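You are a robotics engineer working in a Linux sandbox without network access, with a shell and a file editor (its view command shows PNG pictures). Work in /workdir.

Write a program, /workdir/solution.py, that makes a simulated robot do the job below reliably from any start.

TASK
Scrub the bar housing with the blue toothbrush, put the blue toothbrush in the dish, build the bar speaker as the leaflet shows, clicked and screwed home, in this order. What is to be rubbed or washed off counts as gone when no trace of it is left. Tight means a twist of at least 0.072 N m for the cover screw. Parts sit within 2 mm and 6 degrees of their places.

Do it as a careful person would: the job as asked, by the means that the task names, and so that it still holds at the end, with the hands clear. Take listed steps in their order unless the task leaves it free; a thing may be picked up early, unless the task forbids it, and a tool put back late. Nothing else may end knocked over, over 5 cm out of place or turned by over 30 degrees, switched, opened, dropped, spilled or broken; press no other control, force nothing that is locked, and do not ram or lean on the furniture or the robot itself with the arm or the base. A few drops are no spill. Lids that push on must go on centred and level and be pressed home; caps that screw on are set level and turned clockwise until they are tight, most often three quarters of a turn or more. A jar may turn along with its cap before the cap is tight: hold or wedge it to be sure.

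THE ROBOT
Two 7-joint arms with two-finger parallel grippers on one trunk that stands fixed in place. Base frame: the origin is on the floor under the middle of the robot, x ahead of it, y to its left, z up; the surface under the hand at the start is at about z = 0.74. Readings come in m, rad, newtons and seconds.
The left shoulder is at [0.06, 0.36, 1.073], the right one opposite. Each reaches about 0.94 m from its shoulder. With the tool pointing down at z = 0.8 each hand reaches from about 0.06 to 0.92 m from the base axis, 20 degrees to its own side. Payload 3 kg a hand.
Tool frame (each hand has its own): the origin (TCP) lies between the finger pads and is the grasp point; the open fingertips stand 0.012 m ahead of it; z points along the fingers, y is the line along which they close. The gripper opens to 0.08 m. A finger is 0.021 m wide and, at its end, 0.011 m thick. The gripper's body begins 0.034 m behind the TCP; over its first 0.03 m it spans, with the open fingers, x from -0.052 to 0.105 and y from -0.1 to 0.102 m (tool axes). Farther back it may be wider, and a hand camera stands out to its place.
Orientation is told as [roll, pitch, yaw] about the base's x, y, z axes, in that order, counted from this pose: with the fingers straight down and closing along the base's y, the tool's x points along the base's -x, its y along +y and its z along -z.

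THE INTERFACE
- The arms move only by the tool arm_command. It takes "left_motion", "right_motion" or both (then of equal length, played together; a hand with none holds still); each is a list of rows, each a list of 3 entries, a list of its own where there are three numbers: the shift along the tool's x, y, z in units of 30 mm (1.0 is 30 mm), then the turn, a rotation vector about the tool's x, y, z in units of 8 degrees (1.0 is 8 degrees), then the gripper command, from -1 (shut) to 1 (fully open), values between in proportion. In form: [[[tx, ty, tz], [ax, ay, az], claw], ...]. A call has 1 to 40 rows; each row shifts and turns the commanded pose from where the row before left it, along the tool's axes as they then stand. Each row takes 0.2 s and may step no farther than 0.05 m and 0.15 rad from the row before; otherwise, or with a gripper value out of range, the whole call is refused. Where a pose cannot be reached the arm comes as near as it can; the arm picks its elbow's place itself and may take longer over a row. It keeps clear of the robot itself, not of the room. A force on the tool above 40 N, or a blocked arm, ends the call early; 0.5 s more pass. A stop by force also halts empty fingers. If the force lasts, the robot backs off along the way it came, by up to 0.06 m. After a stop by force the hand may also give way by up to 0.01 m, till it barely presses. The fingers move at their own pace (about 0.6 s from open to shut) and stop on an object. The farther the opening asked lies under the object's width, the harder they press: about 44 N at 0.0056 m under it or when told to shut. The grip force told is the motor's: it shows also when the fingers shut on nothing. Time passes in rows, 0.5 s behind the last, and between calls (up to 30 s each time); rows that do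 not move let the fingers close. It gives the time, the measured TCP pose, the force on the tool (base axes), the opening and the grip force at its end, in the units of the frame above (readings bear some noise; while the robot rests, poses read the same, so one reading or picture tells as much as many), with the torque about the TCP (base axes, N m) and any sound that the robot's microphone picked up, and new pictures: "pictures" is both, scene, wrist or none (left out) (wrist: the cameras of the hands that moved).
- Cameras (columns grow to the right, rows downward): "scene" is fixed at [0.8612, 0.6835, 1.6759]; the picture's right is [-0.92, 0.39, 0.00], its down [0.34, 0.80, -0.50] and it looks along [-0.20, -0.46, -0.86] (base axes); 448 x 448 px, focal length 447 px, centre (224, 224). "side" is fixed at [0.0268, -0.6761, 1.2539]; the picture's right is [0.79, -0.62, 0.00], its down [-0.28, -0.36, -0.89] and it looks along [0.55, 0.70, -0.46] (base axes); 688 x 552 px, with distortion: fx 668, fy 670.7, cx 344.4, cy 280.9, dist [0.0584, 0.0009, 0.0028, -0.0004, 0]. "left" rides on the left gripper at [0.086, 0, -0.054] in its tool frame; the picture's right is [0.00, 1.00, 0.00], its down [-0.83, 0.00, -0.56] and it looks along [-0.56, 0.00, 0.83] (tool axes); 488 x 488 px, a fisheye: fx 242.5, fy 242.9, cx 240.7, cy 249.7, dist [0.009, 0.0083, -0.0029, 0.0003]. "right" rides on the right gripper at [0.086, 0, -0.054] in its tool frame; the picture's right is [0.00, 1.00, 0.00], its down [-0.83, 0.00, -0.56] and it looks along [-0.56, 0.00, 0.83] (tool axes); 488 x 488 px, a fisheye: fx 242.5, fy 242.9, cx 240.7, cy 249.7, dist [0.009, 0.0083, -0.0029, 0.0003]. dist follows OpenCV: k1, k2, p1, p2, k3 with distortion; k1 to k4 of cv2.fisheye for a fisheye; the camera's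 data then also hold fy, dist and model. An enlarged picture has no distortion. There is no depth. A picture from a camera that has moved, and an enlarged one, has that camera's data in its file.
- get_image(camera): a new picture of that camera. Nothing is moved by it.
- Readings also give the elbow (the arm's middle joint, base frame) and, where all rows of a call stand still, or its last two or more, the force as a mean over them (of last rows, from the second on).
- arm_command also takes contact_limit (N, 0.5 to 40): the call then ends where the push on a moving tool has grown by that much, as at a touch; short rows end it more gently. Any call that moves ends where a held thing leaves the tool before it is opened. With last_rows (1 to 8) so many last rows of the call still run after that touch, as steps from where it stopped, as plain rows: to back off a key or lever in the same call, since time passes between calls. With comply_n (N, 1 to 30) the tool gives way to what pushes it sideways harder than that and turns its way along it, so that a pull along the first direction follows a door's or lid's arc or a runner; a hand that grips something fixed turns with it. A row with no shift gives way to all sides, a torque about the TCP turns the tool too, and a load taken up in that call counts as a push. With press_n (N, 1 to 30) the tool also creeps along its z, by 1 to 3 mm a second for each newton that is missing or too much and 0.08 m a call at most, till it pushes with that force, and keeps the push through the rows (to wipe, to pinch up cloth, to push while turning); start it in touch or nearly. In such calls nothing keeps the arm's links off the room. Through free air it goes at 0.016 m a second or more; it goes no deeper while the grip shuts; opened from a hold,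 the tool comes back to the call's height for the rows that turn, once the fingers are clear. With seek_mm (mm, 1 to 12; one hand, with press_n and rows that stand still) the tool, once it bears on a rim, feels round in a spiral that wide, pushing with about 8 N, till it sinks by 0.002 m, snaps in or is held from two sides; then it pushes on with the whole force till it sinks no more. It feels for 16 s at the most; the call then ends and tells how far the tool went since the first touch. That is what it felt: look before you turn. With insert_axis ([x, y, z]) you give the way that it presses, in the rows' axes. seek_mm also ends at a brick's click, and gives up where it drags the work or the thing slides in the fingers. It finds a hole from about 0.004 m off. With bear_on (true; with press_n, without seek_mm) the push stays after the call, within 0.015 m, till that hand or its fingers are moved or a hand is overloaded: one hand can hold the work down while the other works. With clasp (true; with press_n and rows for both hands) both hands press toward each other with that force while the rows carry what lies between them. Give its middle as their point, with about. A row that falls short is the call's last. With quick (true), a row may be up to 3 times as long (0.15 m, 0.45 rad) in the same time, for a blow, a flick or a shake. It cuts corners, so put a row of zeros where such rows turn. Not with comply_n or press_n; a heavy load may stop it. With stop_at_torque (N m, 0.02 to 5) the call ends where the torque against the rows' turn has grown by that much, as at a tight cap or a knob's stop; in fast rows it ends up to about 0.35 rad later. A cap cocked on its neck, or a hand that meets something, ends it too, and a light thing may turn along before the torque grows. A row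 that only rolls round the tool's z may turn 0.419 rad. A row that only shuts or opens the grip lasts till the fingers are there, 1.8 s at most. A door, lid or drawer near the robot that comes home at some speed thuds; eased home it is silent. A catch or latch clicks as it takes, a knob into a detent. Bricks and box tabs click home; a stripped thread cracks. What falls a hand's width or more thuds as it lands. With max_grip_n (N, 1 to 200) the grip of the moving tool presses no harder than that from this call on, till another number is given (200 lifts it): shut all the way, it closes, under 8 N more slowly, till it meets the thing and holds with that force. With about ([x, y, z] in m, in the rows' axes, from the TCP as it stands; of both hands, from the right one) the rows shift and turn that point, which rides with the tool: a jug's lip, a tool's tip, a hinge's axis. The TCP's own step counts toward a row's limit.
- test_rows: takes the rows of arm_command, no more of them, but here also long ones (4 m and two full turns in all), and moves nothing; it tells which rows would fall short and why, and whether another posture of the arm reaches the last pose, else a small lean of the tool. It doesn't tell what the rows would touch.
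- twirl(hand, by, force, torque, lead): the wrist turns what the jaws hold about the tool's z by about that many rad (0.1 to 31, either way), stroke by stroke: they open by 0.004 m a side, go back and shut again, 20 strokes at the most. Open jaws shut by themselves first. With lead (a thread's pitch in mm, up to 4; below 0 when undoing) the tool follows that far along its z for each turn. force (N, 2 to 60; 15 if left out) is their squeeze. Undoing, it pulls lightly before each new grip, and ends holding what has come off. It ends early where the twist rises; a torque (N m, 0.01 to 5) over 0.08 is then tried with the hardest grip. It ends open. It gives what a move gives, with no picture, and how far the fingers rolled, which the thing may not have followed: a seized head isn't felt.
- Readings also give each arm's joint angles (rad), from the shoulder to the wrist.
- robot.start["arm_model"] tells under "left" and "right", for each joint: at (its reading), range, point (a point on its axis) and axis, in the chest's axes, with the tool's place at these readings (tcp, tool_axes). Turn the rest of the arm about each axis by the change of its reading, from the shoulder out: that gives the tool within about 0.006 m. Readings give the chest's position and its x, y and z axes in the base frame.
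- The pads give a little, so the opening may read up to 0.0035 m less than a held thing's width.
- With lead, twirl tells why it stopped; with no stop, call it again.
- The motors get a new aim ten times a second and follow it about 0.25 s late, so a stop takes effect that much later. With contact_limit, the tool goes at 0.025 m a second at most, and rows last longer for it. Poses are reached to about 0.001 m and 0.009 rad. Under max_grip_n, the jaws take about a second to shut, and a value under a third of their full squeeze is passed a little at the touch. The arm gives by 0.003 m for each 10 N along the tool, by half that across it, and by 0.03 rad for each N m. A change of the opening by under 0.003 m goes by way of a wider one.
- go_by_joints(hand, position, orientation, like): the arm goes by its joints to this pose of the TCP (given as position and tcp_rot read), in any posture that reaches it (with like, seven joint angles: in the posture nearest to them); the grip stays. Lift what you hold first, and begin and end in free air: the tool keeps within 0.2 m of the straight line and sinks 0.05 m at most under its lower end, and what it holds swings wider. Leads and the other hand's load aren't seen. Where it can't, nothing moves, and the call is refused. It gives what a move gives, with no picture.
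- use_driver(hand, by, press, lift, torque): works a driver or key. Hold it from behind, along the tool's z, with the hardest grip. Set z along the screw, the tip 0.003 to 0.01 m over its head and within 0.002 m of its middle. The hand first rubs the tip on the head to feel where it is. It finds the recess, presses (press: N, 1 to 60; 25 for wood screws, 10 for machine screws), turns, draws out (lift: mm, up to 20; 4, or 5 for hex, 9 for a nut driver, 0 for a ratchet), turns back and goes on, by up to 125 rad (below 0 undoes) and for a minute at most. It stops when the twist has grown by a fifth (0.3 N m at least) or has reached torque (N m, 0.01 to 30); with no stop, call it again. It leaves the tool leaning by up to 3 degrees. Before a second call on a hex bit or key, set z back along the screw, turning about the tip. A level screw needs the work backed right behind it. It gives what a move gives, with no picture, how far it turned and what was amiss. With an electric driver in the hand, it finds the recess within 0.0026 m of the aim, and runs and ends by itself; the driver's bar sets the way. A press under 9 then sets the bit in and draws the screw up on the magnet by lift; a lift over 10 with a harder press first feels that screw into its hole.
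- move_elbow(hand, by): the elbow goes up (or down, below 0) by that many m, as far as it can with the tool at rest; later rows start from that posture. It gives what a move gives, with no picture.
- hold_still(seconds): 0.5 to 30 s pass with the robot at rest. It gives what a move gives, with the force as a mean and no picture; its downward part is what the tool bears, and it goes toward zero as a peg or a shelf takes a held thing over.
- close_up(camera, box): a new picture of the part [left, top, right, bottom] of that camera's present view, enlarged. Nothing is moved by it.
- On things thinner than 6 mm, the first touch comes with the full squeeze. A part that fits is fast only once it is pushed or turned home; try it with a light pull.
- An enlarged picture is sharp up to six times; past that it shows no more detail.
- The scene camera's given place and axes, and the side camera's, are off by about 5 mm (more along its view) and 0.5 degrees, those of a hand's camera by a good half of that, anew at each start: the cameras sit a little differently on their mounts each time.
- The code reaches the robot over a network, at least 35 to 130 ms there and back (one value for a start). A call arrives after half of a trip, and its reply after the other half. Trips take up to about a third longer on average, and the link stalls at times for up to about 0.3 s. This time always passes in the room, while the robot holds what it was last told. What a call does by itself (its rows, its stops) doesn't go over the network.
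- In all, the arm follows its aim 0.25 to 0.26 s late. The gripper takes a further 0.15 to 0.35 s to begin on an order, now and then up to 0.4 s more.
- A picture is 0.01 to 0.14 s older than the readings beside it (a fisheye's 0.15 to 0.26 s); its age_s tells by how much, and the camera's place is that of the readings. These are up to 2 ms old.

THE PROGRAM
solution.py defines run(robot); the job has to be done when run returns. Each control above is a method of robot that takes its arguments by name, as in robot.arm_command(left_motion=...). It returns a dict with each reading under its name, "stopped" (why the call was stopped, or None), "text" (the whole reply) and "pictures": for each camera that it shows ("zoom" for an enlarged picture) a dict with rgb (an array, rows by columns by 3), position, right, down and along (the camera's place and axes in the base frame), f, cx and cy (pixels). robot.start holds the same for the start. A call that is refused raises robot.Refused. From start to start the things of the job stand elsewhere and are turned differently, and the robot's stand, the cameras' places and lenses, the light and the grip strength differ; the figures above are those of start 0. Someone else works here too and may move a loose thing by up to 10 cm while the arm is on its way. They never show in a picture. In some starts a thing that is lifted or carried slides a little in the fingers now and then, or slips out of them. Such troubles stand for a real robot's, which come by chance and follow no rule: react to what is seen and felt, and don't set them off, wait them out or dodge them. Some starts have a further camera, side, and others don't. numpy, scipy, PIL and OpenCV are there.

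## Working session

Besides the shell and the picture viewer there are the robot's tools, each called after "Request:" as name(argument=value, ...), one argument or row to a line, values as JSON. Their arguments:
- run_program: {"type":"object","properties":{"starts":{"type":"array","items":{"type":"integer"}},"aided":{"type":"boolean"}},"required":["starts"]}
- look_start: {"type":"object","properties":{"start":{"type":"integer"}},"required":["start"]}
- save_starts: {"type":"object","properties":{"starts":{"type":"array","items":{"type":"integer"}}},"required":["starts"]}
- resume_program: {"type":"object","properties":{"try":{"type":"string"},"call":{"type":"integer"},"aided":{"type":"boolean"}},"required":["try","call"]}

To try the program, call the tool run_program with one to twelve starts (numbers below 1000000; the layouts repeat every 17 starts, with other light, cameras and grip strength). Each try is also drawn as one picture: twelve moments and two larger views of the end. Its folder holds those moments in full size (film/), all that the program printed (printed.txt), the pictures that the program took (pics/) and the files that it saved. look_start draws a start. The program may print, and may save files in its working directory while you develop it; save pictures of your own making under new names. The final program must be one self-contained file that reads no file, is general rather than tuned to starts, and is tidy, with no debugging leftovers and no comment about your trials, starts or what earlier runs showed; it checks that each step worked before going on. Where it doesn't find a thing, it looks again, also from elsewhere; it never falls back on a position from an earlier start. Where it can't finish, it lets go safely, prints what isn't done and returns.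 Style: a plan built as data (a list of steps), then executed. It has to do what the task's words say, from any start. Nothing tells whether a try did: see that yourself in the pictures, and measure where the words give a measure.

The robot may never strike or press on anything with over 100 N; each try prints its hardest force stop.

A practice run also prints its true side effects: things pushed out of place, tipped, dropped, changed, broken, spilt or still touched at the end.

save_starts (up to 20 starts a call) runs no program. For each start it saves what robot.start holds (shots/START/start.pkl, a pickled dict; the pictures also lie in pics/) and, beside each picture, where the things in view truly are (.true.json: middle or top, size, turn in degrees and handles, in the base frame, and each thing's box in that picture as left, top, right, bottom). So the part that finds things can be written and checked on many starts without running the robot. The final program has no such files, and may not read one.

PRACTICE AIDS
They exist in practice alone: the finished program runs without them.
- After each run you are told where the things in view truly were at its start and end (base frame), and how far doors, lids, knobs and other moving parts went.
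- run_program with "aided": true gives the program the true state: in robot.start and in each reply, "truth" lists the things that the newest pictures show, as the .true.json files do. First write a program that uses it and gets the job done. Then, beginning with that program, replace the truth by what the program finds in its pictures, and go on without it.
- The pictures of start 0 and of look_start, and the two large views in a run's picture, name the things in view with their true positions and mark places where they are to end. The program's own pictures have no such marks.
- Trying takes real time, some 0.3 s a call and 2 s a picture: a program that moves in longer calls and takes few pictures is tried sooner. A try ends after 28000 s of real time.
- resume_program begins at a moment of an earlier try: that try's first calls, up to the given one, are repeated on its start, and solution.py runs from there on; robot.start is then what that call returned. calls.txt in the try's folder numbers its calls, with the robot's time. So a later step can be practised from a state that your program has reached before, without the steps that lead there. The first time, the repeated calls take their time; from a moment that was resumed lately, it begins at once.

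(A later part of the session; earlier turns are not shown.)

```bash
cd /workdir; cat src/3_relief.py src/4_vision.py
```

```text
# ---------------------------------------------------------------------------------------------------------------------
# The bench seen from above

class Grid:
    """Square cells over a level rectangle: rows run along x, columns along y."""

    def __init__(self, low, high, cell):
        self.low, self.cell = np.array(low[:2], float), cell
        self.size = tuple(np.ceil((np.array(high[:2]) - self.low) / cell).astype(int) + 1)

    def places(self, z=0.0):
        x, y = (np.indices(self.size) * self.cell) + self.low[:, None, None]
        return np.stack([x, y, np.broadcast_to(z, self.size)], -1)

    def index(self, points):
        cells = np.clip(np.rint((points[..., :2] - self.low) / self.cell), 0, np.subtract(self.size, 1)).astype(int)
        return cells[..., 0], cells[..., 1]

    def disc(self, radius):
        steps = np.arange(-int(radius / self.cell), int(radius / self.cell) + 1) * self.cell
        return (np.hypot(*np.meshgrid(steps, steps)) <= radius + 0.2 * self.cell).astype(np.uint8)


class Relief:
    """The heights and colours of the bodies' upper sides. What stays above it can come and go vertically."""

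    def __init__(self, bodies, grid, ground=TABLE):
        self.grid, self.widened = grid, {}
        self.heights, self.colours = np.full(grid.size, ground, np.float32), np.full(grid.size, "", "U8")
        places = grid.places()
        for body in bodies:
            for solid in body.shape.solids:
                rows, columns = grid.index(carried(body.pose, solid.corners))
                window = np.s_[rows.min():rows.max() + 1, columns.min():columns.max() + 1]
                planes = solid.planes @ inv(body.pose)
                steep = np.where(np.abs(planes[:, 2]) < 1e-4, 1e-4, planes[:, 2])
                levels = -(places[window][..., :2] @ planes[:, :2].T + planes[:, 3]) / steep
                top = levels[..., steep > 0].min(-1)
                higher = (top >= levels[..., steep < 0].max(-1)) & (top > self.heights[window])
                self.heights[window][higher], self.colours[window][higher] = top[higher], solid.colour or ""

    def under(self, points, margin=0.0):
        """The greatest height within the margin of each point."""
        if margin not in self.widened:
            self.widened[margin] = cv2.dilate(self.heights, self.grid.disc(margin))
        return self.widened[margin][self.grid.index(points)]

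    def headroom(self, points, margin=0.0):
        return (points[..., 2] - self.under(points, margin)).min(-1)


def around(point, half, cell):
    return Grid(np.subtract(point[:2], half), np.add(point[:2], half), cell)
# ---------------------------------------------------------------------------------------------------------------------
# Seeing

def sample(image, pixels):
    """The image's values at these pixels."""
    rows = pixels.reshape(-1, pixels.shape[-2], 2).astype(np.float32)
    values = cv2.remap(image, rows, None, cv2.INTER_LINEAR, borderMode=cv2.BORDER_REPLICATE)
    return values.reshape(pixels.shape[:-1] + image.shape[2:])


def blurred(image, sigma):
    return cv2.GaussianBlur(image, (0, 0), sigma)


def tints(rgb):
    """Red and blue against green, and brightness, as logarithms."""
    red, green, blue = np.moveaxis(np.log(rgb + 8), -1, 0)
    return np.stack([red - green, blue - green, (red + green + blue) / 3], -1)


def likeness(tint, colour):
    """How well tints, told against the mat's, suit a colour: from 0 to 1."""
    low, high = np.array(COLOURS[colour], np.float32).T
    beyond = np.maximum(np.maximum(low - tint, tint - high), 0) / np.float32([0.035, 0.035, 0.15])
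    return np.exp(-(beyond ** 2).sum(-1))


def mat_tint(rgb):
    """The tint of the bluish mat that fills much of this picture."""
    tint = tints(blurred(rgb.astype(np.float32), 1.5))[::3, ::3].reshape(-1, 3)
    tint = tint[tint[:, 1] - tint[:, 0] > 0.12]
    middle = np.median(tint, 0)
    for _ in range(5):
        middle = np.median(tint[norm(tint[:, :2] - middle[:2], axis=1) < 0.05], 0)
    return middle


@dataclass
class Eye:
    """A hand's camera: where it sits on the tool, and the tint that the table's mat has in its pictures."""
    mount: np.ndarray
    mat: np.ndarray = None


class View:
    """An enlarged picture, with the pose and the opening of the hand that took it."""

    def __init__(self, picture, eye, tool, opening):
        self.eye, self.tool, self.hand = eye, tool, hand_bodies(tool, opening)
        self.rgb = picture["rgb"].astype(np.float32)
        self.focal, self.centre = picture["f"], np.array([picture["cx"], picture["cy"]]) - 0.5
        self.size = np.array(self.rgb.shape[1::-1])
        self.maps = {}

    @property
    def camera(self):
        return self.tool @ self.eye.mount

    def project(self, points):
        """The pixels of the points, and the picture's scale there in pixels per mm."""
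        local = carried(inv(self.camera), points)
        scale = self.focal / np.maximum(local[..., 2], 1)
        return local[..., :2] * scale[..., None] + self.centre, scale

    def shows(self, points, others=()):
        """Which points are in the picture, not hidden by the hand or by the other bodies."""
        pixels = self.project(points)[0]
        seen = ((pixels > 3) & (pixels < self.size - 4)).all(1)
        for body in [*self.hand, *others]:
            if seen.any():
                seen[seen] = ~body.hides(points[seen], self.camera[:3, 3])
        return seen

    @cached_property
    def tint(self):
        return tints(blurred(self.rgb, 1.0)) - self.eye.mat

    @cached_property
    def slopes(self):
        """Per pixel: the squared colour gradient, in units of a faint edge, as a vector of twice its angle."""
        smooth = blurred(self.rgb, 1.1)
        across, down = np.gradient(smooth, axis=1), np.gradient(smooth, axis=0)
        slopes = np.stack([(across ** 2 - down ** 2).sum(2), 2 * (across * down).sum(2)], -1)
        slopes /= blurred(smooth.mean(2), 2)[..., None] + 30
        return slopes / (12 * np.quantile(norm(slopes, axis=2), 0.35) + 0.03)

    def edge_map(self, sigma):
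        sigma = round(max(sigma, 1))
        if sigma not in self.maps:
            size = norm(self.slopes, axis=2, keepdims=True)
            self.maps[sigma] = blurred(self.slopes / (size + 2 * np.sqrt(size) + 1e-6), sigma) * max(sigma / 2, 1)
        return self.maps[sigma]

    def colour_map(self, colour):
        if colour not in self.maps:
            self.maps[colour] = likeness(self.tint, colour)
        return self.maps[colour]

    def outline(self, body, others, spacing=5):
        """The body's edge samples that this view shows: points, directions, and lengths in pixels."""
        points, directions, left, right, lengths, crease, lot = body.shape.edges
        to_eye = carried(inv(body.pose), self.camera[:3, 3]) - points
        front, back = (to_eye * left).sum(1) > 0, (to_eye * right).sum(1) > 0
        placed = carried(body.pose, points)
        pixels, scale = self.project(placed)
        lengths = lengths * scale * norm(np.cross(unit(to_eye), directions), axis=1)
        kept = np.flatnonzero(((front != back) | (front & crease)) & (lot < lengths / spacing))
        kept = kept[self.shows(placed[kept], [body, *others])]
        return points[kept], directions[kept], np.maximum(lengths[kept], spacing)

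    def crossings(self, points, directions):
        """Pixels and scale of edge samples, and the direction across the edge in the picture."""
        pixels, scale = self.project(points)
        along = unit(self.project(points + 0.1 * directions)[0] - pixels)
        return pixels, scale, along[:, ::-1] * (1, -1)

    def nearest_edges(self, pixels, across, window):
        """The offset of the likeliest edge across each sample, in pixels, and its strength from 0 to 1."""
        steps = np.arange(-np.ceil(2.5 * window) - 1, np.ceil(2.5 * window) + 2)
        slopes = sample(self.slopes, pixels[:, None] + across[:, None] * steps[:, None])
        profile = np.sqrt(np.maximum((slopes * doubled(across)[:, None]).sum(-1), 0))
        before, here, after = profile[:, :-2], profile[:, 1:-1], profile[:, 2:]
        strength = here ** 2 / (here ** 2 + here + 1) * ((here >= before) & (here >= after))
        offsets = steps[1:-1] + (after - before) / np.maximum(4 * here - 2 * before - 2 * after, 1e-6)
        best = np.arange(len(pixels)), (strength * np.exp(-(steps[1:-1] / window) ** 2 / 2)).argmax(1)
        return np.where(strength[best] > 0, offsets[best], 0), strength[best]

    def colour_match(self, body, poses, others):
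        """Per pose, the summed likeness of the skin samples that this view shows; and how many those are."""
        points, normals, owner = body.shape.skin
        placed = carried(body.pose, points)
        facing = (unit(self.camera[:3, 3] - placed) * (normals @ body.pose[:3, :3].T)).sum(1)
        kept = np.flatnonzero(facing > np.maximum(2 * lots(len(points), 4)[:, 3], 0.2))
        kept = kept[self.shows(placed[kept], [body, *others])]
        colours = np.array([solid.colour or "" for solid in body.shape.solids])[owner[kept]]
        total = np.zeros(len(poses))
        for colour in set(colours) - {""}:
            pixels = self.project(carried(poses, points[kept[colours == colour]]))[0]
            total += sample(self.colour_map(colour), pixels).sum(1)
        return total, (colours != "").sum()


def doubled(directions):
    x, y = directions.T
    return np.c_[x * x - y * y, 2 * x * y]


@dataclass
class Guess:
    """Where a body may be: near its pose, shifted along and turned about the axes of `pivot` by about `spread`."""
    body: Body
    spread: tuple
    pivot: np.ndarray = None
    odds: float = 1.0  # below 1 for an unusual way to lie

    def __post_init__(self):
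        self.spread = np.array(self.spread, float)
        if self.pivot is None:
            self.pivot = frame(self.body.middle)

    def poses(self, changes):
        return self.pivot @ nudged(np.eye(4), changes) @ inv(self.pivot) @ self.body.pose


@dataclass(eq=False)
class Fit:
    """A measured body; `edges` and `colour` tell from 0 to 1 how well the pictures bear it out."""
    body: Body
    edges: float = 0.0
    colour: float = 0.0
    seen: float = 0.0
    odds: float = 1.0

    @property
    def quality(self):
        return self.edges * (0.3 + 0.7 * self.colour) * self.odds

    @property
    def good(self):
        return self.seen > 60 and self.quality > self.body.kind.least


def scan(guess, views, others, centre=np.zeros(6), share=2.0, count=500):
    """Try many changes within that share of the guess's spread; returns the best score and change, and their step."""
    travel = share * guess.spread * np.r_[1, 1, 1, [np.radians(guess.body.shape.radius)] * 3]
    step = 0.6 * max(np.prod(1 + 1.5 * travel) / count, 1) ** (1 / max((travel > 1).sum(), 1))
    changes = centre + ((lots(count, 6) + 0.5) % 1 * 2 - 1) * share * guess.spread
    poses = guess.poses(changes)
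    body = replace(guess.body, pose=poses[0])
    edges, colours, lengths, skin = np.zeros(count), np.zeros(count), 1e-6, 1e-6
    for view in views:
        scale = min(view.project(body.middle)[1], 15)
        points, directions, weights = view.outline(body, others, np.clip(body.shape.radius * scale / 10, 4, 20))
        if len(points):
            across = view.crossings(carried(body.pose, points), directions @ body.pose[:3, :3].T)[2]
            found = sample(view.edge_map(step * scale), view.project(carried(poses, points))[0])
            edges, lengths = edges + (found * doubled(across)).sum(-1) @ weights, lengths + weights.sum()
            total, samples = view.colour_match(body, poses, others)
            colours, skin = colours + total, skin + samples
    scores = edges / lengths + 0.5 * colours / skin
    return scores.max(), changes[scores.argmax()], step


def refine(guess, views, others, change=np.zeros(6), window=1.0, eye=None):
    """Draw the body's edges onto the pictures' edges. With `eye`, that camera's mount is corrected as well."""
    spreads = np.r_[guess.spread, MOUNT_SPREAD if eye else np.zeros(6)] + 1e-4
    state, mount = np.r_[change, np.zeros(6)], eye and eye.mount
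    for step, share in enumerate([1, 1, 0.7, 0.5, 0.35, 0.25, 0.25]):
        body = replace(guess.body, pose=guess.poses(state[:6]))
        if step in (0, 3):
            outlines = [(view, *view.outline(body, others)) for view in views]
        rows = [edge_equations(view, body, guess.pivot, *outline, window * share)
                for view, *outline in outlines if len(outline[0])]
        if not rows:
            return Fit(body)
        jacobian, misses, strengths, lengths, blurs = map(np.concatenate, zip(*rows))
        delta = np.zeros(12)
        for _ in range(4):
            left = misses - jacobian @ delta
            weights = strengths * lengths / 40 / blurs ** 2 / (1 + (left / np.maximum(blurs, window * share / 2)) ** 2)
            delta = np.linalg.solve((jacobian.T * weights) @ jacobian + np.diag(spreads ** -2),
                                    (jacobian.T * weights) @ misses - state / spreads ** 2)
        state = state + delta
        if eye:
            eye.mount = mount @ nudged(np.eye(4), state[6:])
    body = replace(guess.body, pose=guess.poses(state[:6]))
    support = strengths * np.exp(-((misses - jacobian @ delta) / blurs) ** 2 / 8)
    totals, samples = zip(*[view.colour_match(body, body.pose[None], others) for view in views])
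    return Fit(body, support @ lengths / lengths.sum(), sum(totals)[0] / max(sum(samples), 1), lengths.sum())


def edge_equations(view, body, pivot, points, directions, lengths, window):
    """How far each edge sample misses its edge, in mm, and how changes of the body and the camera alter that."""
    points = carried(body.pose, points)
    pixels, scale, across = view.crossings(points, directions @ body.pose[:3, :3].T)
    offsets, strengths = view.nearest_edges(pixels, across, max(window * np.median(scale), 1.2))
    camera = view.camera
    pull = np.c_[across, -((pixels - view.centre) * across).sum(1) / view.focal] @ camera[:3, :3].T
    columns = []
    for about, sign in ((pivot, 1), (camera, -1)):
        local = sign * pull @ about[:3, :3]
        columns += [local, np.radians(np.cross(carried(inv(about), points), local))]
    return np.hstack(columns), offsets / scale, strengths, lengths, np.hypot(0.5 / scale, 0.15)


def measure(guesses, views, others, tries=3):
    """The best fit among the likeliest of some guesses, each narrowed down from coarse to fine."""
    fits = [Fit(guesses[0].body)]
    scans = sorted(((scan(guess, views, others), guess) for guess in guesses), key=lambda entry: -entry[0][0])
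    for (_, change, step), guess in scans[:tries]:
        for share in (1, 0.5, 0.25, 0.12):
            if step > 1.2:
                _, change, step = scan(guess, views, others, change, share)
        fits.append(replace(refine(guess, views, others, change, 1.5 * step), odds=guess.odds))
    return max(fits, key=lambda fit: fit.quality)


def mosaic(views, colours, grid, height, others):
    """How well each cell at this height suits each colour in the views that see it best; and which cells are seen."""
    coarse = Grid(grid.low, grid.low + np.subtract(grid.size, 1) * grid.cell, max(grid.cell, 5)).places(height)
    sums, total = {colour: np.zeros(grid.size, np.float32) for colour in colours}, np.zeros(grid.size, np.float32)
    stretch = np.diag([grid.cell / max(grid.cell, 5)] * 2 + [1])
    for view in views:
        points = coarse.reshape(-1, 3)
        weights = view.shows(points, others) * unit(view.camera[:3, 3] - points)[:, 2] ** 6 * view.project(points)[1] ** 2
        if not weights.any():
            continue
        lens = np.array([[view.focal, 0, view.centre[0]], [0, view.focal, view.centre[1]], [0, 0, 1]])
        plane = np.array([[0, grid.cell, grid.low[0]], [grid.cell, 0, grid.low[1]], [0, 0, height], [0, 0, 1]])
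        weights = warped(weights.reshape(coarse.shape[:2]).astype(np.float32), stretch, grid)
        weights *= warped(np.ones(view.rgb.shape[:2], np.float32), lens @ inv(view.camera)[:3] @ plane, grid) > 0.99
        total += weights
        for colour in colours:
            sums[colour] += weights * warped(view.colour_map(colour), lens @ inv(view.camera)[:3] @ plane, grid)
    return {colour: sums[colour] / (total + 1e-6) for colour in colours}, total > 1e-4


def warped(image, to_image, grid):
    return cv2.warpPerspective(image, to_image, grid.size[::-1], flags=cv2.INTER_LINEAR | cv2.WARP_INVERSE_MAP)


def resting(kind, rest):
    """The pose in which the kind lies so on z = 0, with its middle over the origin."""
    turned = Body(kind, rest)
    return frame(-np.r_[turned.middle[:2], turned.corners[:, 2].min()]) @ rest


def spins(kind, rest):
    """Whether the kind, lying so, is the same at any yaw."""
    return kind.turns == 24 and abs(rest[2, 2]) > 0.99


def sightings(kind, views, area, others, floor, count):
    """The places at which the colours suit the kind as seen from above, best first, as (score, x, y, yaw, rest)."""
    size = kind.shape.radius
    grid = Grid(area[0] - size - 8, area[1] + size + 8, max(1.0, size / 30))
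    within = ((grid.places()[..., :2] > area[0]) & (grid.places()[..., :2] < area[1])).all(-1)
    taken = cv2.dilate(Relief(others, grid).heights, grid.disc(2.5)) > floor + 3
    tall = [body for body in others if body.corners[:, 2].max() > floor + 10]
    found = []
    for rest in kind.rests:
        yaws = [0] if spins(kind, rest) else np.arange(0, 180 if kind.turns == 2 else 360, np.clip(700 / size, 3, 30))
        patch = around((0, 0), grid.cell * np.ceil((size + 6) / grid.cell + 2), grid.cell)
        tops = [Relief([Body(kind, pose(yaw=yaw) @ resting(kind, rest))], patch, 0) for yaw in yaws]
        for top in tops:
            top.colours[top.heights > 80] = ""
        colours, counts = np.unique(tops[0].colours[tops[0].colours != ""], return_counts=True)
        key = colours[counts.argmax()]
        maps, _ = mosaic(views, colours, grid, floor + 0.8 * tops[0].heights[tops[0].colours == key].mean(), tall)
        maps = {colour: np.where(taken, 0, maps[colour]) for colour in colours}
        scores = []
        for top in tops:
            inside = (top.heights > 0).astype(np.uint8)
            ring = cv2.dilate(inside, patch.disc(4 + 2 * grid.cell)) - cv2.dilate(inside, patch.disc(grid.cell))
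            kernels = {colour: (top.colours == colour) / counts.sum() for colour in colours}
            kernels[key] = kernels[key] - 0.8 * ring / ring.sum()
            scores.append(sum(cv2.filter2D(maps[colour], -1, kernels[colour].astype(np.float32)) for colour in colours))
        best, which = np.max(scores, 0) * within, np.argmax(scores, 0)
        for _ in range(count):
            cell = np.unravel_index(best.argmax(), best.shape)
            if best[cell] < 0.1:
                break
            found.append((best[cell], *(grid.low + np.array(cell) * grid.cell), yaws[which[cell]], rest))
            cv2.circle(best, cell[::-1], int(0.7 * size / grid.cell), 0, -1)
    return sorted(found, key=lambda entry: -entry[0])


def ways_to_lie(body, floor, loose, turn):
    """Guesses for a body whose place from above is about known: flat on the floor, or raised and leaning."""
    kind, guesses = body.kind, []
    rest = min(kind.rests, key=lambda rest: angle_between(rest[2, :3], body.pose[2, :3]))
    odds = 1.0 if rest is kind.rests[0] else 0.85
    turn = 0 if spins(kind, rest) else turn
    for level, play, tilt, chance in [(0, 0.1, 0.1, 1), (6, 3.5, 1, 0.95), (3, 2.5, 9, 0.9)][:3 if kind.grip else 1]:
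        start = levelled(body.pose, rest[2, :3]) if tilt < 5 else body.pose
        start = frame(np.r_[body.middle[:2] - Body(kind, start).middle[:2],
                            floor + level - Body(kind, start).corners[:, 2].min()]) @ start
        guesses.append(Guess(Body(kind, start), (loose, loose, play, tilt, tilt, turn), odds=odds * chance))
    return guesses


def levelled(start, axis):
    """The pose turned by the least that brings this axis of its own upright."""
    turn = Rotation.align_vectors([UP], [start[:3, :3] @ axis])[0]
    return frame(start[:3, 3], turn.as_matrix() @ start[:3, :3])


def best_views(views, body, others, count=3):
    """The views that show most of the body, and most clearly."""
    points = carried(body.pose, body.shape.skin[0][::10])
    worth = [view.shows(points, [other for other in others if other.middle[2] > body.middle[2] + 10]).mean() ** 2
             * view.project(body.middle)[1] for view in views]
    return [views[k] for k in np.argsort(worth)[::-1][:count] if worth[k] > 0.02 * max(worth)]


def search(kind, views, area, others, count=1, floor=TABLE):
    """The fits of the kind in the views, best first; the search ends once `count` of them are beyond doubt."""
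    fits = []
    size = kind.shape.radius
    for score, x, y, yaw, rest in sightings(kind, views, area, others, floor, count + 3):
        sure = [fit for fit in fits if fit.quality > kind.least + 0.15]
        if len(sure) >= count and all(norm(fit.body.middle[:2] - (x, y)) > size for fit in sure):
            continue
        flips = [0] if kind.turns == 2 or spins(kind, rest) else range(0, 360, 90 if kind is DRIVER else 180)
        starts = [Body(kind, pose(x, y, floor, yaw=yaw + flip) @ resting(kind, rest)) for flip in flips]
        loose = 1 + size / 40 + np.ptp(starts[0].corners[:, 2]) / 12
        guesses = [guess for start in starts for guess in ways_to_lie(start, floor, loose, np.clip(400 / size, 3, 12))]
        chosen = best_views(views, starts[0], others, 3 if size < 80 else 6)
        fit = measure(guesses, chosen, others, tries=4)
        fit.body.views, fit.odds = tuple(chosen), fit.odds * min(1, 0.5 + 0.7 * score)
        rivals = [other for other in fits if norm(other.body.middle - fit.body.middle) < size]
        if fit.seen > 60 and all(fit.quality > other.quality for other in rivals):
            fits = [other for other in fits if other not in rivals] + [fit]
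    return sorted(fits, key=lambda fit: -fit.quality)


def mat_area(views, area):
    """The corners of the level rectangle that the mat covers within the area."""
    grid = Grid(*area, 3)
    mat = cv2.morphologyEx((mosaic(views, ["mat"], grid, TABLE, [])[0]["mat"] > 0.8).astype(np.uint8),
                           cv2.MORPH_OPEN, grid.disc(9))
    cells = [np.flatnonzero(mat.sum(axis) > 0.2 * mat.sum(axis).max())[[0, -1]] for axis in (1, 0)]
    return grid.low + np.transpose(cells) * grid.cell + [[-5, 3], [5, -3]]
```

```bash
cd /workdir; cat src/5_arms.py src/6_plans.py
```

```text
# ---------------------------------------------------------------------------------------------------------------------
# The arms

DOWN = pose(pitch=180)
UPPER_ARM, FOREARM, REACH = 327, 392.5, 712
FLANGE, WRIST = 207, 88  # from the TCP back along the tool, and from there across to the wrist


class Setback(Exception):
    """Something went otherwise than planned; the step may be tried again."""


def box_skin(low, high, spacing):
    axes = [np.linspace(a, b, int(np.ceil((b - a) / spacing)) + 1) for a, b in zip(low, high)]
    points = np.stack(np.meshgrid(*axes), -1).reshape(-1, 3)
    return points[((points == low) | (points == high)).any(1)]


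FINGER_SKIN = np.vstack([box_skin((-9, 0, -4), (9, 12, 12), 2.3), box_skin((-10.5, 0, -34), (10.5, 25, -4), 3.5)])
HAND_SKIN = np.vstack([box_skin((-22, -103, -112), (22, 103, -34), 12), box_skin((-51, -16, -80), (-27, 16, -42), 12),
                       box_skin((75, -18, -84), (111, 18, -47), 12), box_skin((22, -10, -100), (80, 10, -65), 20),
                       box_skin((10, -75, -160), (75, -10, -115), 22),
                       *(circle(44, z) for z in range(-210, -100, 25))])
FOREARM_BALL = np.vstack([circle(58, 0), circle(50, -29), circle(29, -50)[::2], [(0, 0, -58)]])


def fingers(opening):
    finger = FINGER_SKIN + (0, opening / 2, 0)
    return np.vstack([finger, finger * (1, -1, 1)])


class Arm:
    """One arm with its camera. `load` is the body that it holds, and `hold` that body's pose in the tool's frame."""

    def __init__(self, robot, name):
        start = robot.start
        chest = frame(1000 * np.array(start["chest position"]), np.transpose(start["chest axes"]))
        self.robot, self.name, self.reading = robot, name, start
        self.shoulder = carried(chest, 1000 * np.array(start["arm_model"][name]["point"][0]))
        self.lens = {key: start["pictures"][name][key] for key in ("f", "cx", "cy")}
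        self.eye = Eye(MOUNT, mat_tint(start["pictures"][name]["rgb"]))
        self.claw, self.load, self.hold = 1.0, None, None

    def read(self, what):
        return np.array(self.reading[f"{self.name}_{what}"])

    @property
    def tool(self):
        return frame(1000 * self.read("position"), Rotation.from_euler("xyz", self.read("tcp_rot")).as_matrix()) @ DOWN

    @property
    def opening(self):
        return 1000 * float(self.read("opening"))

    def posture(self, tools):
        """For each tool pose, with the elbow up: the wrist, the elbow, and the turn of the last joint."""
        along = tools[..., :3, 2]
        flange, elbow = tools[..., :3, 3] - FLANGE * along, self.shoulder
        for _ in range(3):
            outward = unit(np.cross(along, np.cross(flange - elbow, along)))
            wrist = flange - WRIST * outward
            span, ahead = norm(wrist - self.shoulder, axis=-1, keepdims=True), unit(wrist - self.shoulder)
            foot = np.clip((span ** 2 + UPPER_ARM ** 2 - FOREARM ** 2) / (2 * span), -UPPER_ARM, UPPER_ARM)
            elbow = self.shoulder + foot * ahead + np.sqrt(UPPER_ARM ** 2 - foot ** 2) * unit(UP - ahead * ahead[..., 2:])
        twist = np.degrees(np.arctan2(*(-(outward * tools[..., :3, axis]).sum(-1) for axis in (1, 0))))
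        return wrist, elbow, (twist + 225) % 360 - 225

    def strain(self, tools):
        """What each tool pose costs in reach and in the last joint's turn; infinite where the arm cannot take it."""
        wrist, _, twist = self.posture(tools)
        spare = REACH - norm(wrist - self.shoulder, axis=-1)
        cost = np.maximum(25 - spare, 0) / 8 + np.maximum(np.abs(twist + 45) - 130, 0) / 10
        return np.where((spare > 0) & (np.abs(twist + 45) < 154), cost, np.inf)

    def bulk(self, tools):
        """Points on the hand's body, the camera, the wrist and the forearm, for each tool pose."""
        wrist, elbow, _ = self.posture(tools)
        centres = wrist[..., None, :] + (elbow - wrist)[..., None, :] * np.linspace(0, 0.6, 7)[:, None]
        forearm = (centres[..., None, :] + FOREARM_BALL).reshape(tools.shape[:-2] + (-1, 3))
        return np.concatenate([carried(tools, HAND_SKIN), forearm], axis=-2)

    def tips(self, tools):
        """Points on the fingers and on what they hold, for each tool pose."""
        held = [carried(self.hold, np.vstack([self.load.shape.skin[0], self.load.shape.corners]))] if self.load else []
        return carried(tools, np.vstack([fingers(self.opening), *held]))

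    def way_to(self, goal):
        """Closely spaced poses from here to the goal; the hand turns the way round that its last joint allows."""
        ends = np.array([self.tool, goal])
        swings = np.array([Rotation.align_vectors([end[:3, 2]], [-UP])[0].as_rotvec(degrees=True) for end in ends])
        level = Rotation.from_rotvec(-swings, degrees=True).as_matrix() @ ends[:, :3, :3]
        yaws, twists = np.degrees(np.arctan2(-level[:, 0, 1], level[:, 1, 1])), self.posture(ends)[2]
        yaws[1] -= 360 * np.round((np.diff(yaws) - np.diff(twists))[0] / 360)
        stops = np.c_[ends[:, :3, 3], swings, yaws]
        count = int(np.abs(np.diff(stops, axis=0) / (33, 33, 33, 6, 6, 6, 8)).max()) + 2
        return np.array([nudged(pose(yaw=stop[6]) @ DOWN, stop[:6]) for stop in np.linspace(*stops, count)])

    def call(self, control, **arguments):
        self.reading = getattr(self.robot, control)(**arguments)
        if self.load and (self.opening < self.load.kind.grip.width / 3 or "left the" in (self.reading["stopped"] or "")):
            lost, self.load = self.load, None
            raise Setback(f"the {lost.kind.name} slipped out of the fingers")
        if self.load:
            self.load.pose = self.tool @ self.hold

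    def command(self, rows, **options):
        """Play rows of shifts and turns in the tool's axes; returns whether a touch ended them."""
        rows = [[list(np.divide(row[:3], 30)), list(np.divide(row[3:], 8)), self.claw] for row in rows]
        for first in range(0, len(rows), 40):
            self.call("arm_command", **{f"{self.name}_motion": rows[first:first + 40]}, **options)
            stopped = self.reading["stopped"] or ""
            if "as much as was asked" in stopped or (stopped and "seek_mm" in options):
                return True
            if stopped or "out of reach" in self.reading["text"]:
                raise Setback(f"the {self.name} arm did not get through: {stopped or 'out of reach'}")
        return False

    def follow(self, poses, step=45, rest=0, **options):
        """Go through the poses in straight lines, then wait for `rest` rows."""
        rows = []
        for here, there in zip([self.tool, *poses], poses):
            change = change_between(here, there)
            count = int(max(norm(change[:3]) / step, norm(change[3:]) / 8.3)) + 1
            rows += [(change.reshape(2, 3) @ axes).ravel() / count
                     for axes in nudged(here, np.outer(np.arange(count) / count, change))[:, :3, :3]]
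        return self.command(rows + [np.zeros(6)] * rest, **options)

    def rise(self, height, **options):
        return self.follow([raised(self.tool, height)], **options)

    def feel_down(self, goal, step=2, limit=3):
        """Go slowly to the goal; returns whether a touch came first."""
        return self.follow([goal], step, contact_limit=limit)

    def settle(self, goal, points):
        """Correct the pose until these points of the tool's frame are where the goal has them."""
        pivot = frame(np.mean(points, axis=0))
        self.call("hold_still", seconds=0.5)
        for tolerance in (0.3, 0.3, 0.35, 0.4, 0.5, 0.6):
            misses = carried(goal, points) - carried(self.tool, points)
            if norm(misses * (1, 1, 0.6), axis=1).max() < tolerance:
                break
            change = change_between(self.tool @ pivot, goal @ pivot)
            self.follow([nudged(self.tool @ pivot, change * (0.85, 0.85, 0.85, 0.6, 0.6, 0.6)) @ inv(pivot)], rest=2)

    def press(self, force, poses=(), step=7, rest=8, **options):
        """Push straight down with the force, while going through the poses."""
        self.follow(poses, step, rest, press_n=force, insert_axis=list(-self.tool[2, :3]), **options)

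    def ease(self):
        """Take back a push that lasts."""
        self.call("hold_still", seconds=0.5)
        force = self.read("force")
        if norm(force) > 2.5:
            self.follow([frame(force * (0.15, 0.15, 0.35)) @ self.tool])

    def open(self, width):
        self.claw, self.load = min(width / 40 - 1, 1), None
        self.command([np.zeros(6)])

    def shut(self, force):
        self.claw = -1
        self.command([np.zeros(6)], max_grip_n=force)
        self.call("hold_still", seconds=0.5)

    def picture(self, point, size):
        """An enlarged picture, about `size` across, around the point."""
        self.call("hold_still", seconds=1.0)
        local = carried(inv(self.tool @ self.eye.mount), point)
        pixel = self.lens["f"] * np.arctan2(norm(local[:2]), local[2]) * unit(local[:2])
        half = int(np.clip(self.lens["f"] * np.arctan(size / 2 / norm(local)), 40, 150))
        u, v = np.clip(pixel + (self.lens["cx"], self.lens["cy"]), half + 1, 486 - half).astype(int).tolist()
        picture = self.robot.close_up(camera=self.name, box=[u - half, v - half, u + half, v + half])["pictures"]["zoom"]
        axes = np.transpose([picture[axis] for axis in ("right", "down", "along")]) @ MOUNT[:3, :3].T
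        return View(picture, self.eye, frame(self.tool[:3, 3], Rotation.from_matrix(axes).as_matrix()), self.opening)
# ---------------------------------------------------------------------------------------------------------------------
# Choosing where to look from and how to take hold

BENCH = Grid((150, -850), (1250, 850), 2)
FINGER_ROOM = [(0.5, 0.3, 7), (1.5, 1.0, 3), (3, 1.5, 0)]  # room to the side, room below, and what so little costs
BULK_ROOM = [(7, 3, 6), (12, 7, 2), (20, 12, 0)]
GAPS = [(5, 0), (2.5, 1.5)]  # between an open finger and the thing, and what so little costs
LET_GO = 1.8  # how far each finger draws back from a thing that it has placed


def tightness(relief, points, rooms):
    """The cost of the room that each set of points has; infinite where that is too little."""
    result = np.full(points.shape[:-2], np.inf)
    for side, below, cost in rooms:
        result[relief.headroom(points, side) > below] = cost
    return result


def slant(tools):
    return angle_between(tools[..., :3, 2], -UP)


class Site:
    """A place for the hand to work at. `litter` tells the heights of whatever else may lie there."""

    def __init__(self, bodies, point, litter=None):
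        self.bench, self.close, self.litter = Relief(bodies, BENCH), Relief(bodies, around(point, 120, 0.5)), litter

    def cost(self, arm, tools, opening):
        tips = carried(tools, fingers(opening))
        cost = tightness(self.close, tips, FINGER_ROOM) + tightness(self.bench, arm.bulk(tools), BULK_ROOM)
        return cost + 6 * (self.litter.headroom(tips, 1) < 0) if self.litter else cost


@dataclass
class Goals:
    """Poses of which any will do for a thing, with what each costs."""
    poses: np.ndarray
    costs: np.ndarray

    def ease(self, arm, grips, twists):
        """The tool poses for each grip and goal, and their costs in open space."""
        tools = self.poses @ grips[..., None, :, :]
        turning = np.abs(arm.posture(tools)[2] - twists[..., None]) / 200
        return tools, self.costs + arm.strain(tools) + slant(tools) / 12 + turning

    def best(self, arm, grip, twist, opening, site):
        """The cost and the pose of the goal that is easiest with this grip."""
        tools, costs = self.ease(arm, grip, np.array(twist))
        within = np.isfinite(costs)
        if within.any():
            costs[within] += site.cost(arm, tools[within], opening)
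        return costs.min(), self.poses[costs.argmin()]


@dataclass
class Grasp:
    """The tool's pose in the thing's frame as it comes down and once it holds, and the opening for coming down."""
    approach: np.ndarray
    grip: np.ndarray
    opening: float
    cost: float


@cache
def grips_of(kind):
    """All the tool's poses on the kind, the same rolled to either side about the pads' touch, and their costs."""
    grip = kind.grip
    choices = np.array([(*top, *rest) for top, *rest in product(grip.tops, grip.yaws, grip.tilts, grip.bites,
                                                                (0, 3.5, -3.5, 6.5, -6.5))])
    tops, (yaws, tilts, bites, offsets) = choices[:, :3], choices[:, 3:].T
    touches, pads = np.tile(np.eye(4), (2, len(choices), 1, 1))
    touches[:, :3, :3] = Rotation.from_euler("ZY", np.c_[yaws, tilts + 180], degrees=True).as_matrix()
    touches[:, :3, 3], pads[:, :3, 3] = tops - np.outer(bites / 2, UP), np.c_[offsets, 0 * bites, bites / 2 - 12]
    costs = 4 * (1 - bites / grip.bites[0]) + (offsets / 4) ** 2 + norm(tops - grip.tops[0], axis=1) / 20
    rolls = np.array([0, 7, -7, 14, -14])
    return np.array([touches @ pose(roll=roll) @ pads for roll in rolls]), costs + np.abs(rolls)[:, None] / 2.5


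def best_grasp(arm, body, site, goals, goal_site, shunned=()):
    """The cheapest grasp with which the arm can take the body and bring it to one of the goals, or None."""
    width = body.kind.grip.width
    grips, costs = grips_of(body.kind)
    tools = body.pose @ grips
    twists = arm.posture(tools)[2]
    costs = costs + arm.strain(tools) + slant(tools) / 12 + np.abs(twists + 45) / 200
    for tool in shunned:
        costs += 10 * (norm(tools[..., :3, :3] - tool[:3, :3], axis=(-1, -2)) < 0.4)
    bounds = costs + goals.ease(arm, grips[0], twists[0])[1].min(-1)
    order = np.argsort(bounds, axis=None)
    best = Grasp(None, None, 0, np.inf)
    for batch in np.array_split(order, len(order) // 60 + 1)[:60]:
        rolls, picks = np.unravel_index(batch[bounds.flat[batch] < best.cost], bounds.shape)
        if not len(picks):
            break
        rooms = np.array([site.cost(arm, tools[rolls, picks], width + 2 * gap) + cost for gap, cost in GAPS])
        for roll, pick, room, choice in zip(rolls, picks, rooms.min(0), rooms.argmin(0)):
            if bounds[roll, pick] + room < best.cost:
                cost = costs[roll, pick] + room
                cost += goals.best(arm, grips[0, pick], twists[0, pick], width + 2 * LET_GO, goal_site)[0]
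                if cost < best.cost:
                    best = Grasp(grips[roll, pick], grips[0, pick], width + 2 * GAPS[choice][0], cost)
    return best if np.isfinite(best.cost) else None


def vantage(arm, point, distance, yaw, lean, relief, bodies):
    """A tool pose from which the camera sees the point, about from that distance and yaw, and leaning so far."""
    choices = np.array(list(product(range(0, 360, 15), (0, 15, 30), (0, 40, 90, 160), (24, 8))))
    tools = np.array([frame(point) @ pose(pitch=-lean - more, yaw=yaw + turn) @ pose(z=distance + back, pitch=sight)
                      @ DOWN @ frame(-MOUNT[:3, 3]) for turn, more, back, sight in choices])
    costs = np.abs((choices[:, 0] + 180) % 360 - 180) / 70 + choices[:, 1:] @ (0.15, 0.02, -0.02) + 2 * arm.strain(tools)
    for k in np.argsort(costs)[:np.isfinite(costs).sum()]:
        camera = carried(tools[k], MOUNT[:3, 3])
        room = min(relief.headroom(points, 20) for points in (arm.tips(tools[k]), arm.bulk(tools[k])))
        if room > 15 and not any(body.hides(circle(10, 15) + point, camera).any() for body in bodies):
            return tools[k]
    raise Setback(f"the {arm.name} hand finds no place to look from")


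def arched(heights):
    """The lowest arch that stays above these heights."""
    steps = np.arange(len(heights))
    return np.max([np.interp(steps, ends, heights[list(ends)], -np.inf, -np.inf) for ends in combinations(steps, 2)], 0)
```

```bash
cd /workdir; cat src/7_bench.py
```

```text
# ---------------------------------------------------------------------------------------------------------------------
# Finding, taking and setting down

FITTINGS = [(TOOL_BLOCK, 1), (LEAFLET, 1)]
LOOSE = [(COVER, 1), (DISH, 1), (BOARD, 1), (BRUSH, 1), (BATTERY, 1), (TUBE, 2), (DRIVER, 2), (CLAMP, 2), (GASKET, 2),
         (PLUG, 1), (FOOT, 2), (SCREW, 4)]
WORK_AREA = np.array([(-140, -620), (480, 600)])  # around the housing
TALLEST = 235


@dataclass(frozen=True)
class Seat:
    """Where a kind belongs on a base, how hard it is pushed home, and from how high above that it is let go."""
    kind: Kind
    base: Kind
    place: tuple
    push: float = 3
    drop: float = 0
    leeway: tuple = ((pose(), 0),)  # changes of the place that will do, with their costs

    def goals(self, base):
        turns = [pose(yaw=yaw) for yaw in np.arange(self.kind.turns) * 360 / self.kind.turns]
        poses, costs = zip(*[(raised(base.pose @ frame(self.place) @ change @ turn, self.drop), cost)
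                             for change, cost in self.leeway for turn in turns])
        return Goals(np.array(poses), np.array(costs, float))


class Bench:
    """What is known of the bench, and the two arms that work at it."""

    def __init__(self, robot):
        self.left, self.right = Arm(robot, "left"), Arm(robot, "right")
        self.bodies = []  # all that is known to be there
        self.mounted = []  # the housing, and what moves with it
        self.leads = []  # doubtful sightings
        self.shunned = []  # tool poses at which a grasp has failed
        self.ground = TABLE + TALLEST  # until the tall things are known, they may be anywhere
        self.area = None

    def one(self, kind):
        return next(body for body in [*self.mounted, *self.bodies] if body.kind is kind)

    def without(self, *bodies):
        return [body for body in self.bodies if body not in bodies]

    def arms_for(self, point):
        """Both arms, first the one on the point's side of the housing."""
        middle = self.mounted[0].middle[1] if self.mounted else 0
        return [self.left, self.right][::1 if point[1] > middle - 1 else -1]

    def park(self, arm):
        goal = frame(arm.shoulder * (1, 1.8, 1) + (290, 0, -20)) @ DOWN
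        if norm(arm.tool[:3, 3] - goal[:3, 3]) > 20:
            self.move(arm, goal)

    def travel(self, arm, goal):
        """Bring the tool to the goal, with the other arm out of the way."""
        self.park(self.right if arm is self.left else self.left)
        self.move(arm, goal)

    def move(self, arm, goal):
        """Go straight up, over all that is in the way, and straight down to the goal."""
        relief, way = Relief(self.without(arm.load), BENCH, self.ground), arm.way_to(goal)
        lack = np.maximum(16 - np.minimum(relief.headroom(arm.tips(way), 20), relief.headroom(arm.bulk(way), 20)), 0)
        way[:, 2, 3] = arched(way[:, 2, 3] + lack)
        arm.follow([way[0]] * 3 * int(lack[0] > 1) + list(way[1:]), rest=1)
        if lack[-1] > 1 and arm.feel_down(goal, 5, 6):
            arm.rise(15)
            raise Setback(f"the {arm.name} hand met something on its way down")

    def look(self, arm, point, size, distance=None, yaw=0, lean=0):
        others = self.without(arm.load)
        tall = [body for body in others if body.corners[:, 2].max() > TABLE + 65]
        distance = distance or max(170, 0.9 * size)
        self.travel(arm, vantage(arm, point, distance, yaw, lean, Relief(others, BENCH, self.ground), tall))
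        return arm.picture(point, size)

    def find_housing(self):
        """Look for the housing from where the hands are, then from other places."""
        area = np.array([(250, -450), (900, 450)])
        views = [arm.picture(arm.tool[:3, 3] * (1, 0.5, 0) + UP * TABLE, 560) for arm in (self.left, self.right)]
        for point in [None, *(np.array([x, y, TABLE]) for x in (450, 620) for y in (120, -120))]:
            if point is not None:
                views.append(self.look(self.arms_for(point)[0], point, 500, 400))
            for fit in search(FULL_NEST, views, area, [])[:1]:
                if fit.good:
                    self.mounted = [Body(HOUSING, fit.body.pose @ pose(yaw=180 * (fit.body.pose[0, 0] < 0)))]
                    self.bodies = [Body(NEST, fit.body.pose), *self.mounted]
                    return
        raise Setback("the housing is not to be seen")

    def survey(self, shift=(0, 0), yaw=0):
        """Pictures of the whole work area from above."""
        places = [(x, y) for k, y in enumerate(range(440, -441, -220)) for x in (0, 270)[::(-1) ** k]]
        points = [np.r_[self.mounted[0].middle[:2] + place + shift, TABLE] for place in places]
        return [self.look(self.arms_for(point)[0], point, 340, 370, yaw) for point in points]

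    def note(self, kind, count, views, floor=TABLE):
        """Search the views for that many of the kind; what is sure goes among the bodies, the rest among the leads."""
        fits = search(kind, views, self.area, self.bodies, count, floor)
        sure = [fit.body for fit in fits[:count] if fit.good]
        self.bodies += sure
        self.leads += [fit.body for fit in fits if fit.body not in sure and fit.quality > 0.4 * kind.least]
        return sure

    def calibrate(self, arm):
        """Measure the housing from several sides, and with it where the camera sits on the hand."""
        housing, side = self.mounted[0], np.sign(arm.shoulder[1])
        views = [self.look(arm, carried(housing.pose, (0, side * y, 20)), 150, 180, yaw, lean)
                 for y, yaw, lean in [(140, -90, 30), (140, 60, 30), (0, 0, 25), (-140, -45, 0)]]
        fits = []
        for flip in (0, 180):
            arm.eye.mount, body = MOUNT, replace(housing, pose=housing.pose @ pose(yaw=flip))
            for window in (3, 1):
                fit = refine(Guess(body, (3, 3, 0.2, 0.05, 0.05, 1)), views, [self.one(NEST)], window=window, eye=arm.eye)
                body = fit.body
            fits.append((fit, arm.eye.mount))
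        fit, arm.eye.mount = max(fits, key=lambda entry: entry[0].edges)
        if fit.edges < 0.4:
            raise Setback(f"the {arm.name} camera's pictures of the housing do not agree")
        housing.pose, housing.views = fit.body.pose, housing.views + tuple(views)

    def look_around(self):
        self.ground = TABLE + TALLEST
        self.find_housing()
        views = self.survey()
        self.area = mat_area(views, self.mounted[0].middle[:2] + WORK_AREA)
        for kind, count in FITTINGS:
            if not self.note(kind, count, views):
                views += self.survey((40, 60), -120)
                if not self.note(kind, count, views):
                    raise Setback(f"the {kind.name} is not to be seen")
        self.note_drivers(views)
        self.ground = TABLE + 30
        self.calibrate(self.right)
        self.calibrate(self.left)
        self.ground, self.leads = TABLE, []
        self.refit(self.one(TOOL_BLOCK), views, (2, 2, 0, 0, 0, 1))
        for kind, count in LOOSE:
            self.note(kind, count, views)

    def note_drivers(self, views):
        """Tell by their colours in which of the block's two holes each driver stands."""
        stand = self.one(TOOL_BLOCK)
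        orders = [[Body(kind, stand.pose @ pose(yaw=flip) @ pose(0, y, 6)) for kind, y in
                   [(ELECTRIC_DRIVER, 42), (HAND_DRIVER, -42)]] for flip in (0, 180)]
        drivers = max(orders, key=lambda order: sum(view.colour_match(body, body.pose[None], [])[0][0]
                                                    for body in order for view in views))
        stand.pose = drivers[0].pose @ pose(0, -42, -6)
        self.bodies += drivers

    def refit(self, body, views, spread=(1.2, 1.2, 0, 0, 0, 0.3)):
        """Measure a known body anew; what is mounted on it moves along."""
        fit = measure([Guess(body, spread)], views, self.without(body))
        if fit.good:
            change = fit.body.pose @ inv(body.pose)
            for moved in self.mounted if body is self.mounted[0] else [body]:
                moved.pose = change @ moved.pose
        return fit.good

    def floor_under(self, body):
        """The height of what the body lies on, if that is known."""
        relief = Relief([other for other in self.without(body) if other.kind.shape.radius > 100 and other.kind is not LEAFLET],
                        around(body.middle, 4, 1))
        return float(np.median(relief.heights))

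    def inspect(self, lead, reach):
        """Look down on the lead's place; returns the thing, if it is within that reach, as one of the bodies."""
        self.bodies, kind = self.without(lead), lead.kind
        view = self.look(self.arms_for(lead.middle)[0], lead.middle, 2 * (kind.shape.radius + reach) + 30)
        area = np.clip(lead.middle[:2] + [[-reach], [reach]], *self.area)
        for fit in search(kind, [view], area, self.bodies, floor=self.floor_under(lead))[:1]:
            if fit.good:
                self.bodies.append(fit.body)
                return fit.body

    def find(self, kind, first=None):
        """A loose thing of this kind, seen from close by. Looks where it was, then around there, then everywhere."""
        for shift, yaw in [(None, None), ((50, 70), -150), ((-20, -70), 60)]:
            if shift:
                self.note(kind, 1, self.survey(shift, yaw))
            known = [body for body in self.without(*self.mounted) if body.kind is kind]
            for lead in sorted(known, key=lambda body: body is not first):
                body = self.inspect(lead, 15)
                if not body and (lead := self.inspect(lead, 115)):
                    body = self.inspect(lead, 15)
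                if body:
                    return body
            for lead in [lead for lead in self.leads if lead.kind is kind]:
                self.leads.remove(lead)
                if body := self.inspect(lead, 15):
                    return body
        raise Setback(f"the {kind.name} is not to be seen")

    def site_of(self, body):
        """The body's site, with all that its picture from above shows on the mat around it as litter."""
        litter = Relief([], around(body.middle, 70, 1))
        maps, seen = mosaic(body.views[:1], ["mat"], litter.grid, TABLE + 8, self.bodies)
        clear = Relief(self.bodies, litter.grid).under(litter.grid.places(), 3) == TABLE
        strange = cv2.morphologyEx((seen & clear & (maps["mat"] < 0.1)).astype(np.uint8), cv2.MORPH_OPEN, np.ones((3, 3)))
        litter.heights[strange > 0] = TABLE + 16
        return Site(self.bodies, body.middle, litter)

    def choose_grasp(self, body, goals):
        site, goal_site = self.site_of(body), Site(self.without(body), goals.poses[0, :3, 3])
        for arm in self.arms_for(body.middle):
            if grasp := best_grasp(arm, body, site, goals, goal_site, self.shunned):
                return arm, grasp
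        raise Setback(f"neither hand can take the {body.kind.name} as it lies")

    def look_again(self, arm, body):
        """Measure the body anew, with a further picture from where the hand is."""
        view, others = arm.picture(body.middle, min(2 * body.shape.radius + 30, 160)), self.without(body)
        guesses = [Guess(body, (1, 1, 1, 1, 1, 0 if spins(body.kind, body.pose) else 2), odds=0.9),
                   *ways_to_lie(body, self.floor_under(body), 1, 2)]
        fit = measure(guesses, [*body.views, view], others, tries=4)
        if not refine(Guess(fit.body, np.zeros(6)), [view], others).good:
            raise Setback(f"the {body.kind.name} is no longer where it was seen")
        body.pose, body.views = fit.body.pose, (*body.views, view)

    def take(self, body, goals):
        """Take hold of the body in a way that suits the goals; returns the arm that holds it."""
        for _ in range(3):
            (arm, grasp), seen = self.choose_grasp(body, goals), body.pose
            arm.open(grasp.opening)
            self.travel(arm, raised(body.pose @ grasp.approach, 40))
            self.look_again(arm, body)
            if norm(change_between(seen, body.pose) / (2, 2, 2, 4, 4, 4)) < 1:
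                break
        tool = body.pose @ grasp.approach
        arm.follow([raised(tool, 30)])
        self.shunned.append(tool)
        if arm.feel_down(tool, 5, 4):
            arm.rise(30)
            raise Setback(f"a finger met something beside the {body.kind.name}")
        arm.settle(tool, fingers(grasp.opening)[:1] * [[1, 1, -3], [-1, -1, -3]])
        arm.shut(body.kind.grip.force)
        if not -3.5 < arm.opening - body.kind.grip.width < 1.5:
            arm.open(grasp.opening)
            arm.rise(30)
            raise Setback(f"the fingers missed the {body.kind.name}")
        self.shunned.pop()
        arm.load, arm.hold, body.views = body, inv(grasp.grip), ()
        return arm

    def check_hold(self, arm, view):
        """Measure how the load sits in the fingers."""
        body = replace(arm.load, pose=view.tool @ arm.hold)
        guesses = [Guess(body, (0.8, 0.3, 0.15, 0.7, 1.5, 1), view.tool),
                   Guess(body, (3, 0.4, 3, 1.5, 6, 2), view.tool, odds=0.85)]
        fit = measure(guesses, [view], [])
        if fit.good:
            arm.hold = inv(view.tool) @ fit.body.pose
            arm.load.pose = arm.tool @ arm.hold
        return fit.good

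    def lack(self, arm, tool, side, below):
        """By how much the tool pose must be raised for the fingers and the load to have that much room."""
        relief = Relief(self.without(arm.load), around(carried(tool, arm.hold[:3, 3]), arm.load.shape.radius + 90, 0.5))
        return below - relief.headroom(arm.tips(tool), side)

    def best_goal(self, arm, goals):
        site = Site(self.without(arm.load), goals.poses[0, :3, 3])
        cost, goal = goals.best(arm, inv(arm.hold), arm.posture(arm.tool)[2], arm.opening + 2 * LET_GO, site)
        if not np.isfinite(cost):
            raise Setback(f"the {arm.load.kind.name} cannot be set down as it is held")
        return goal

    def let_go(self, arm):
        width = arm.load.kind.grip.width
        arm.ease()
        arm.open(width + 2 * LET_GO)
        arm.rise(35)
```

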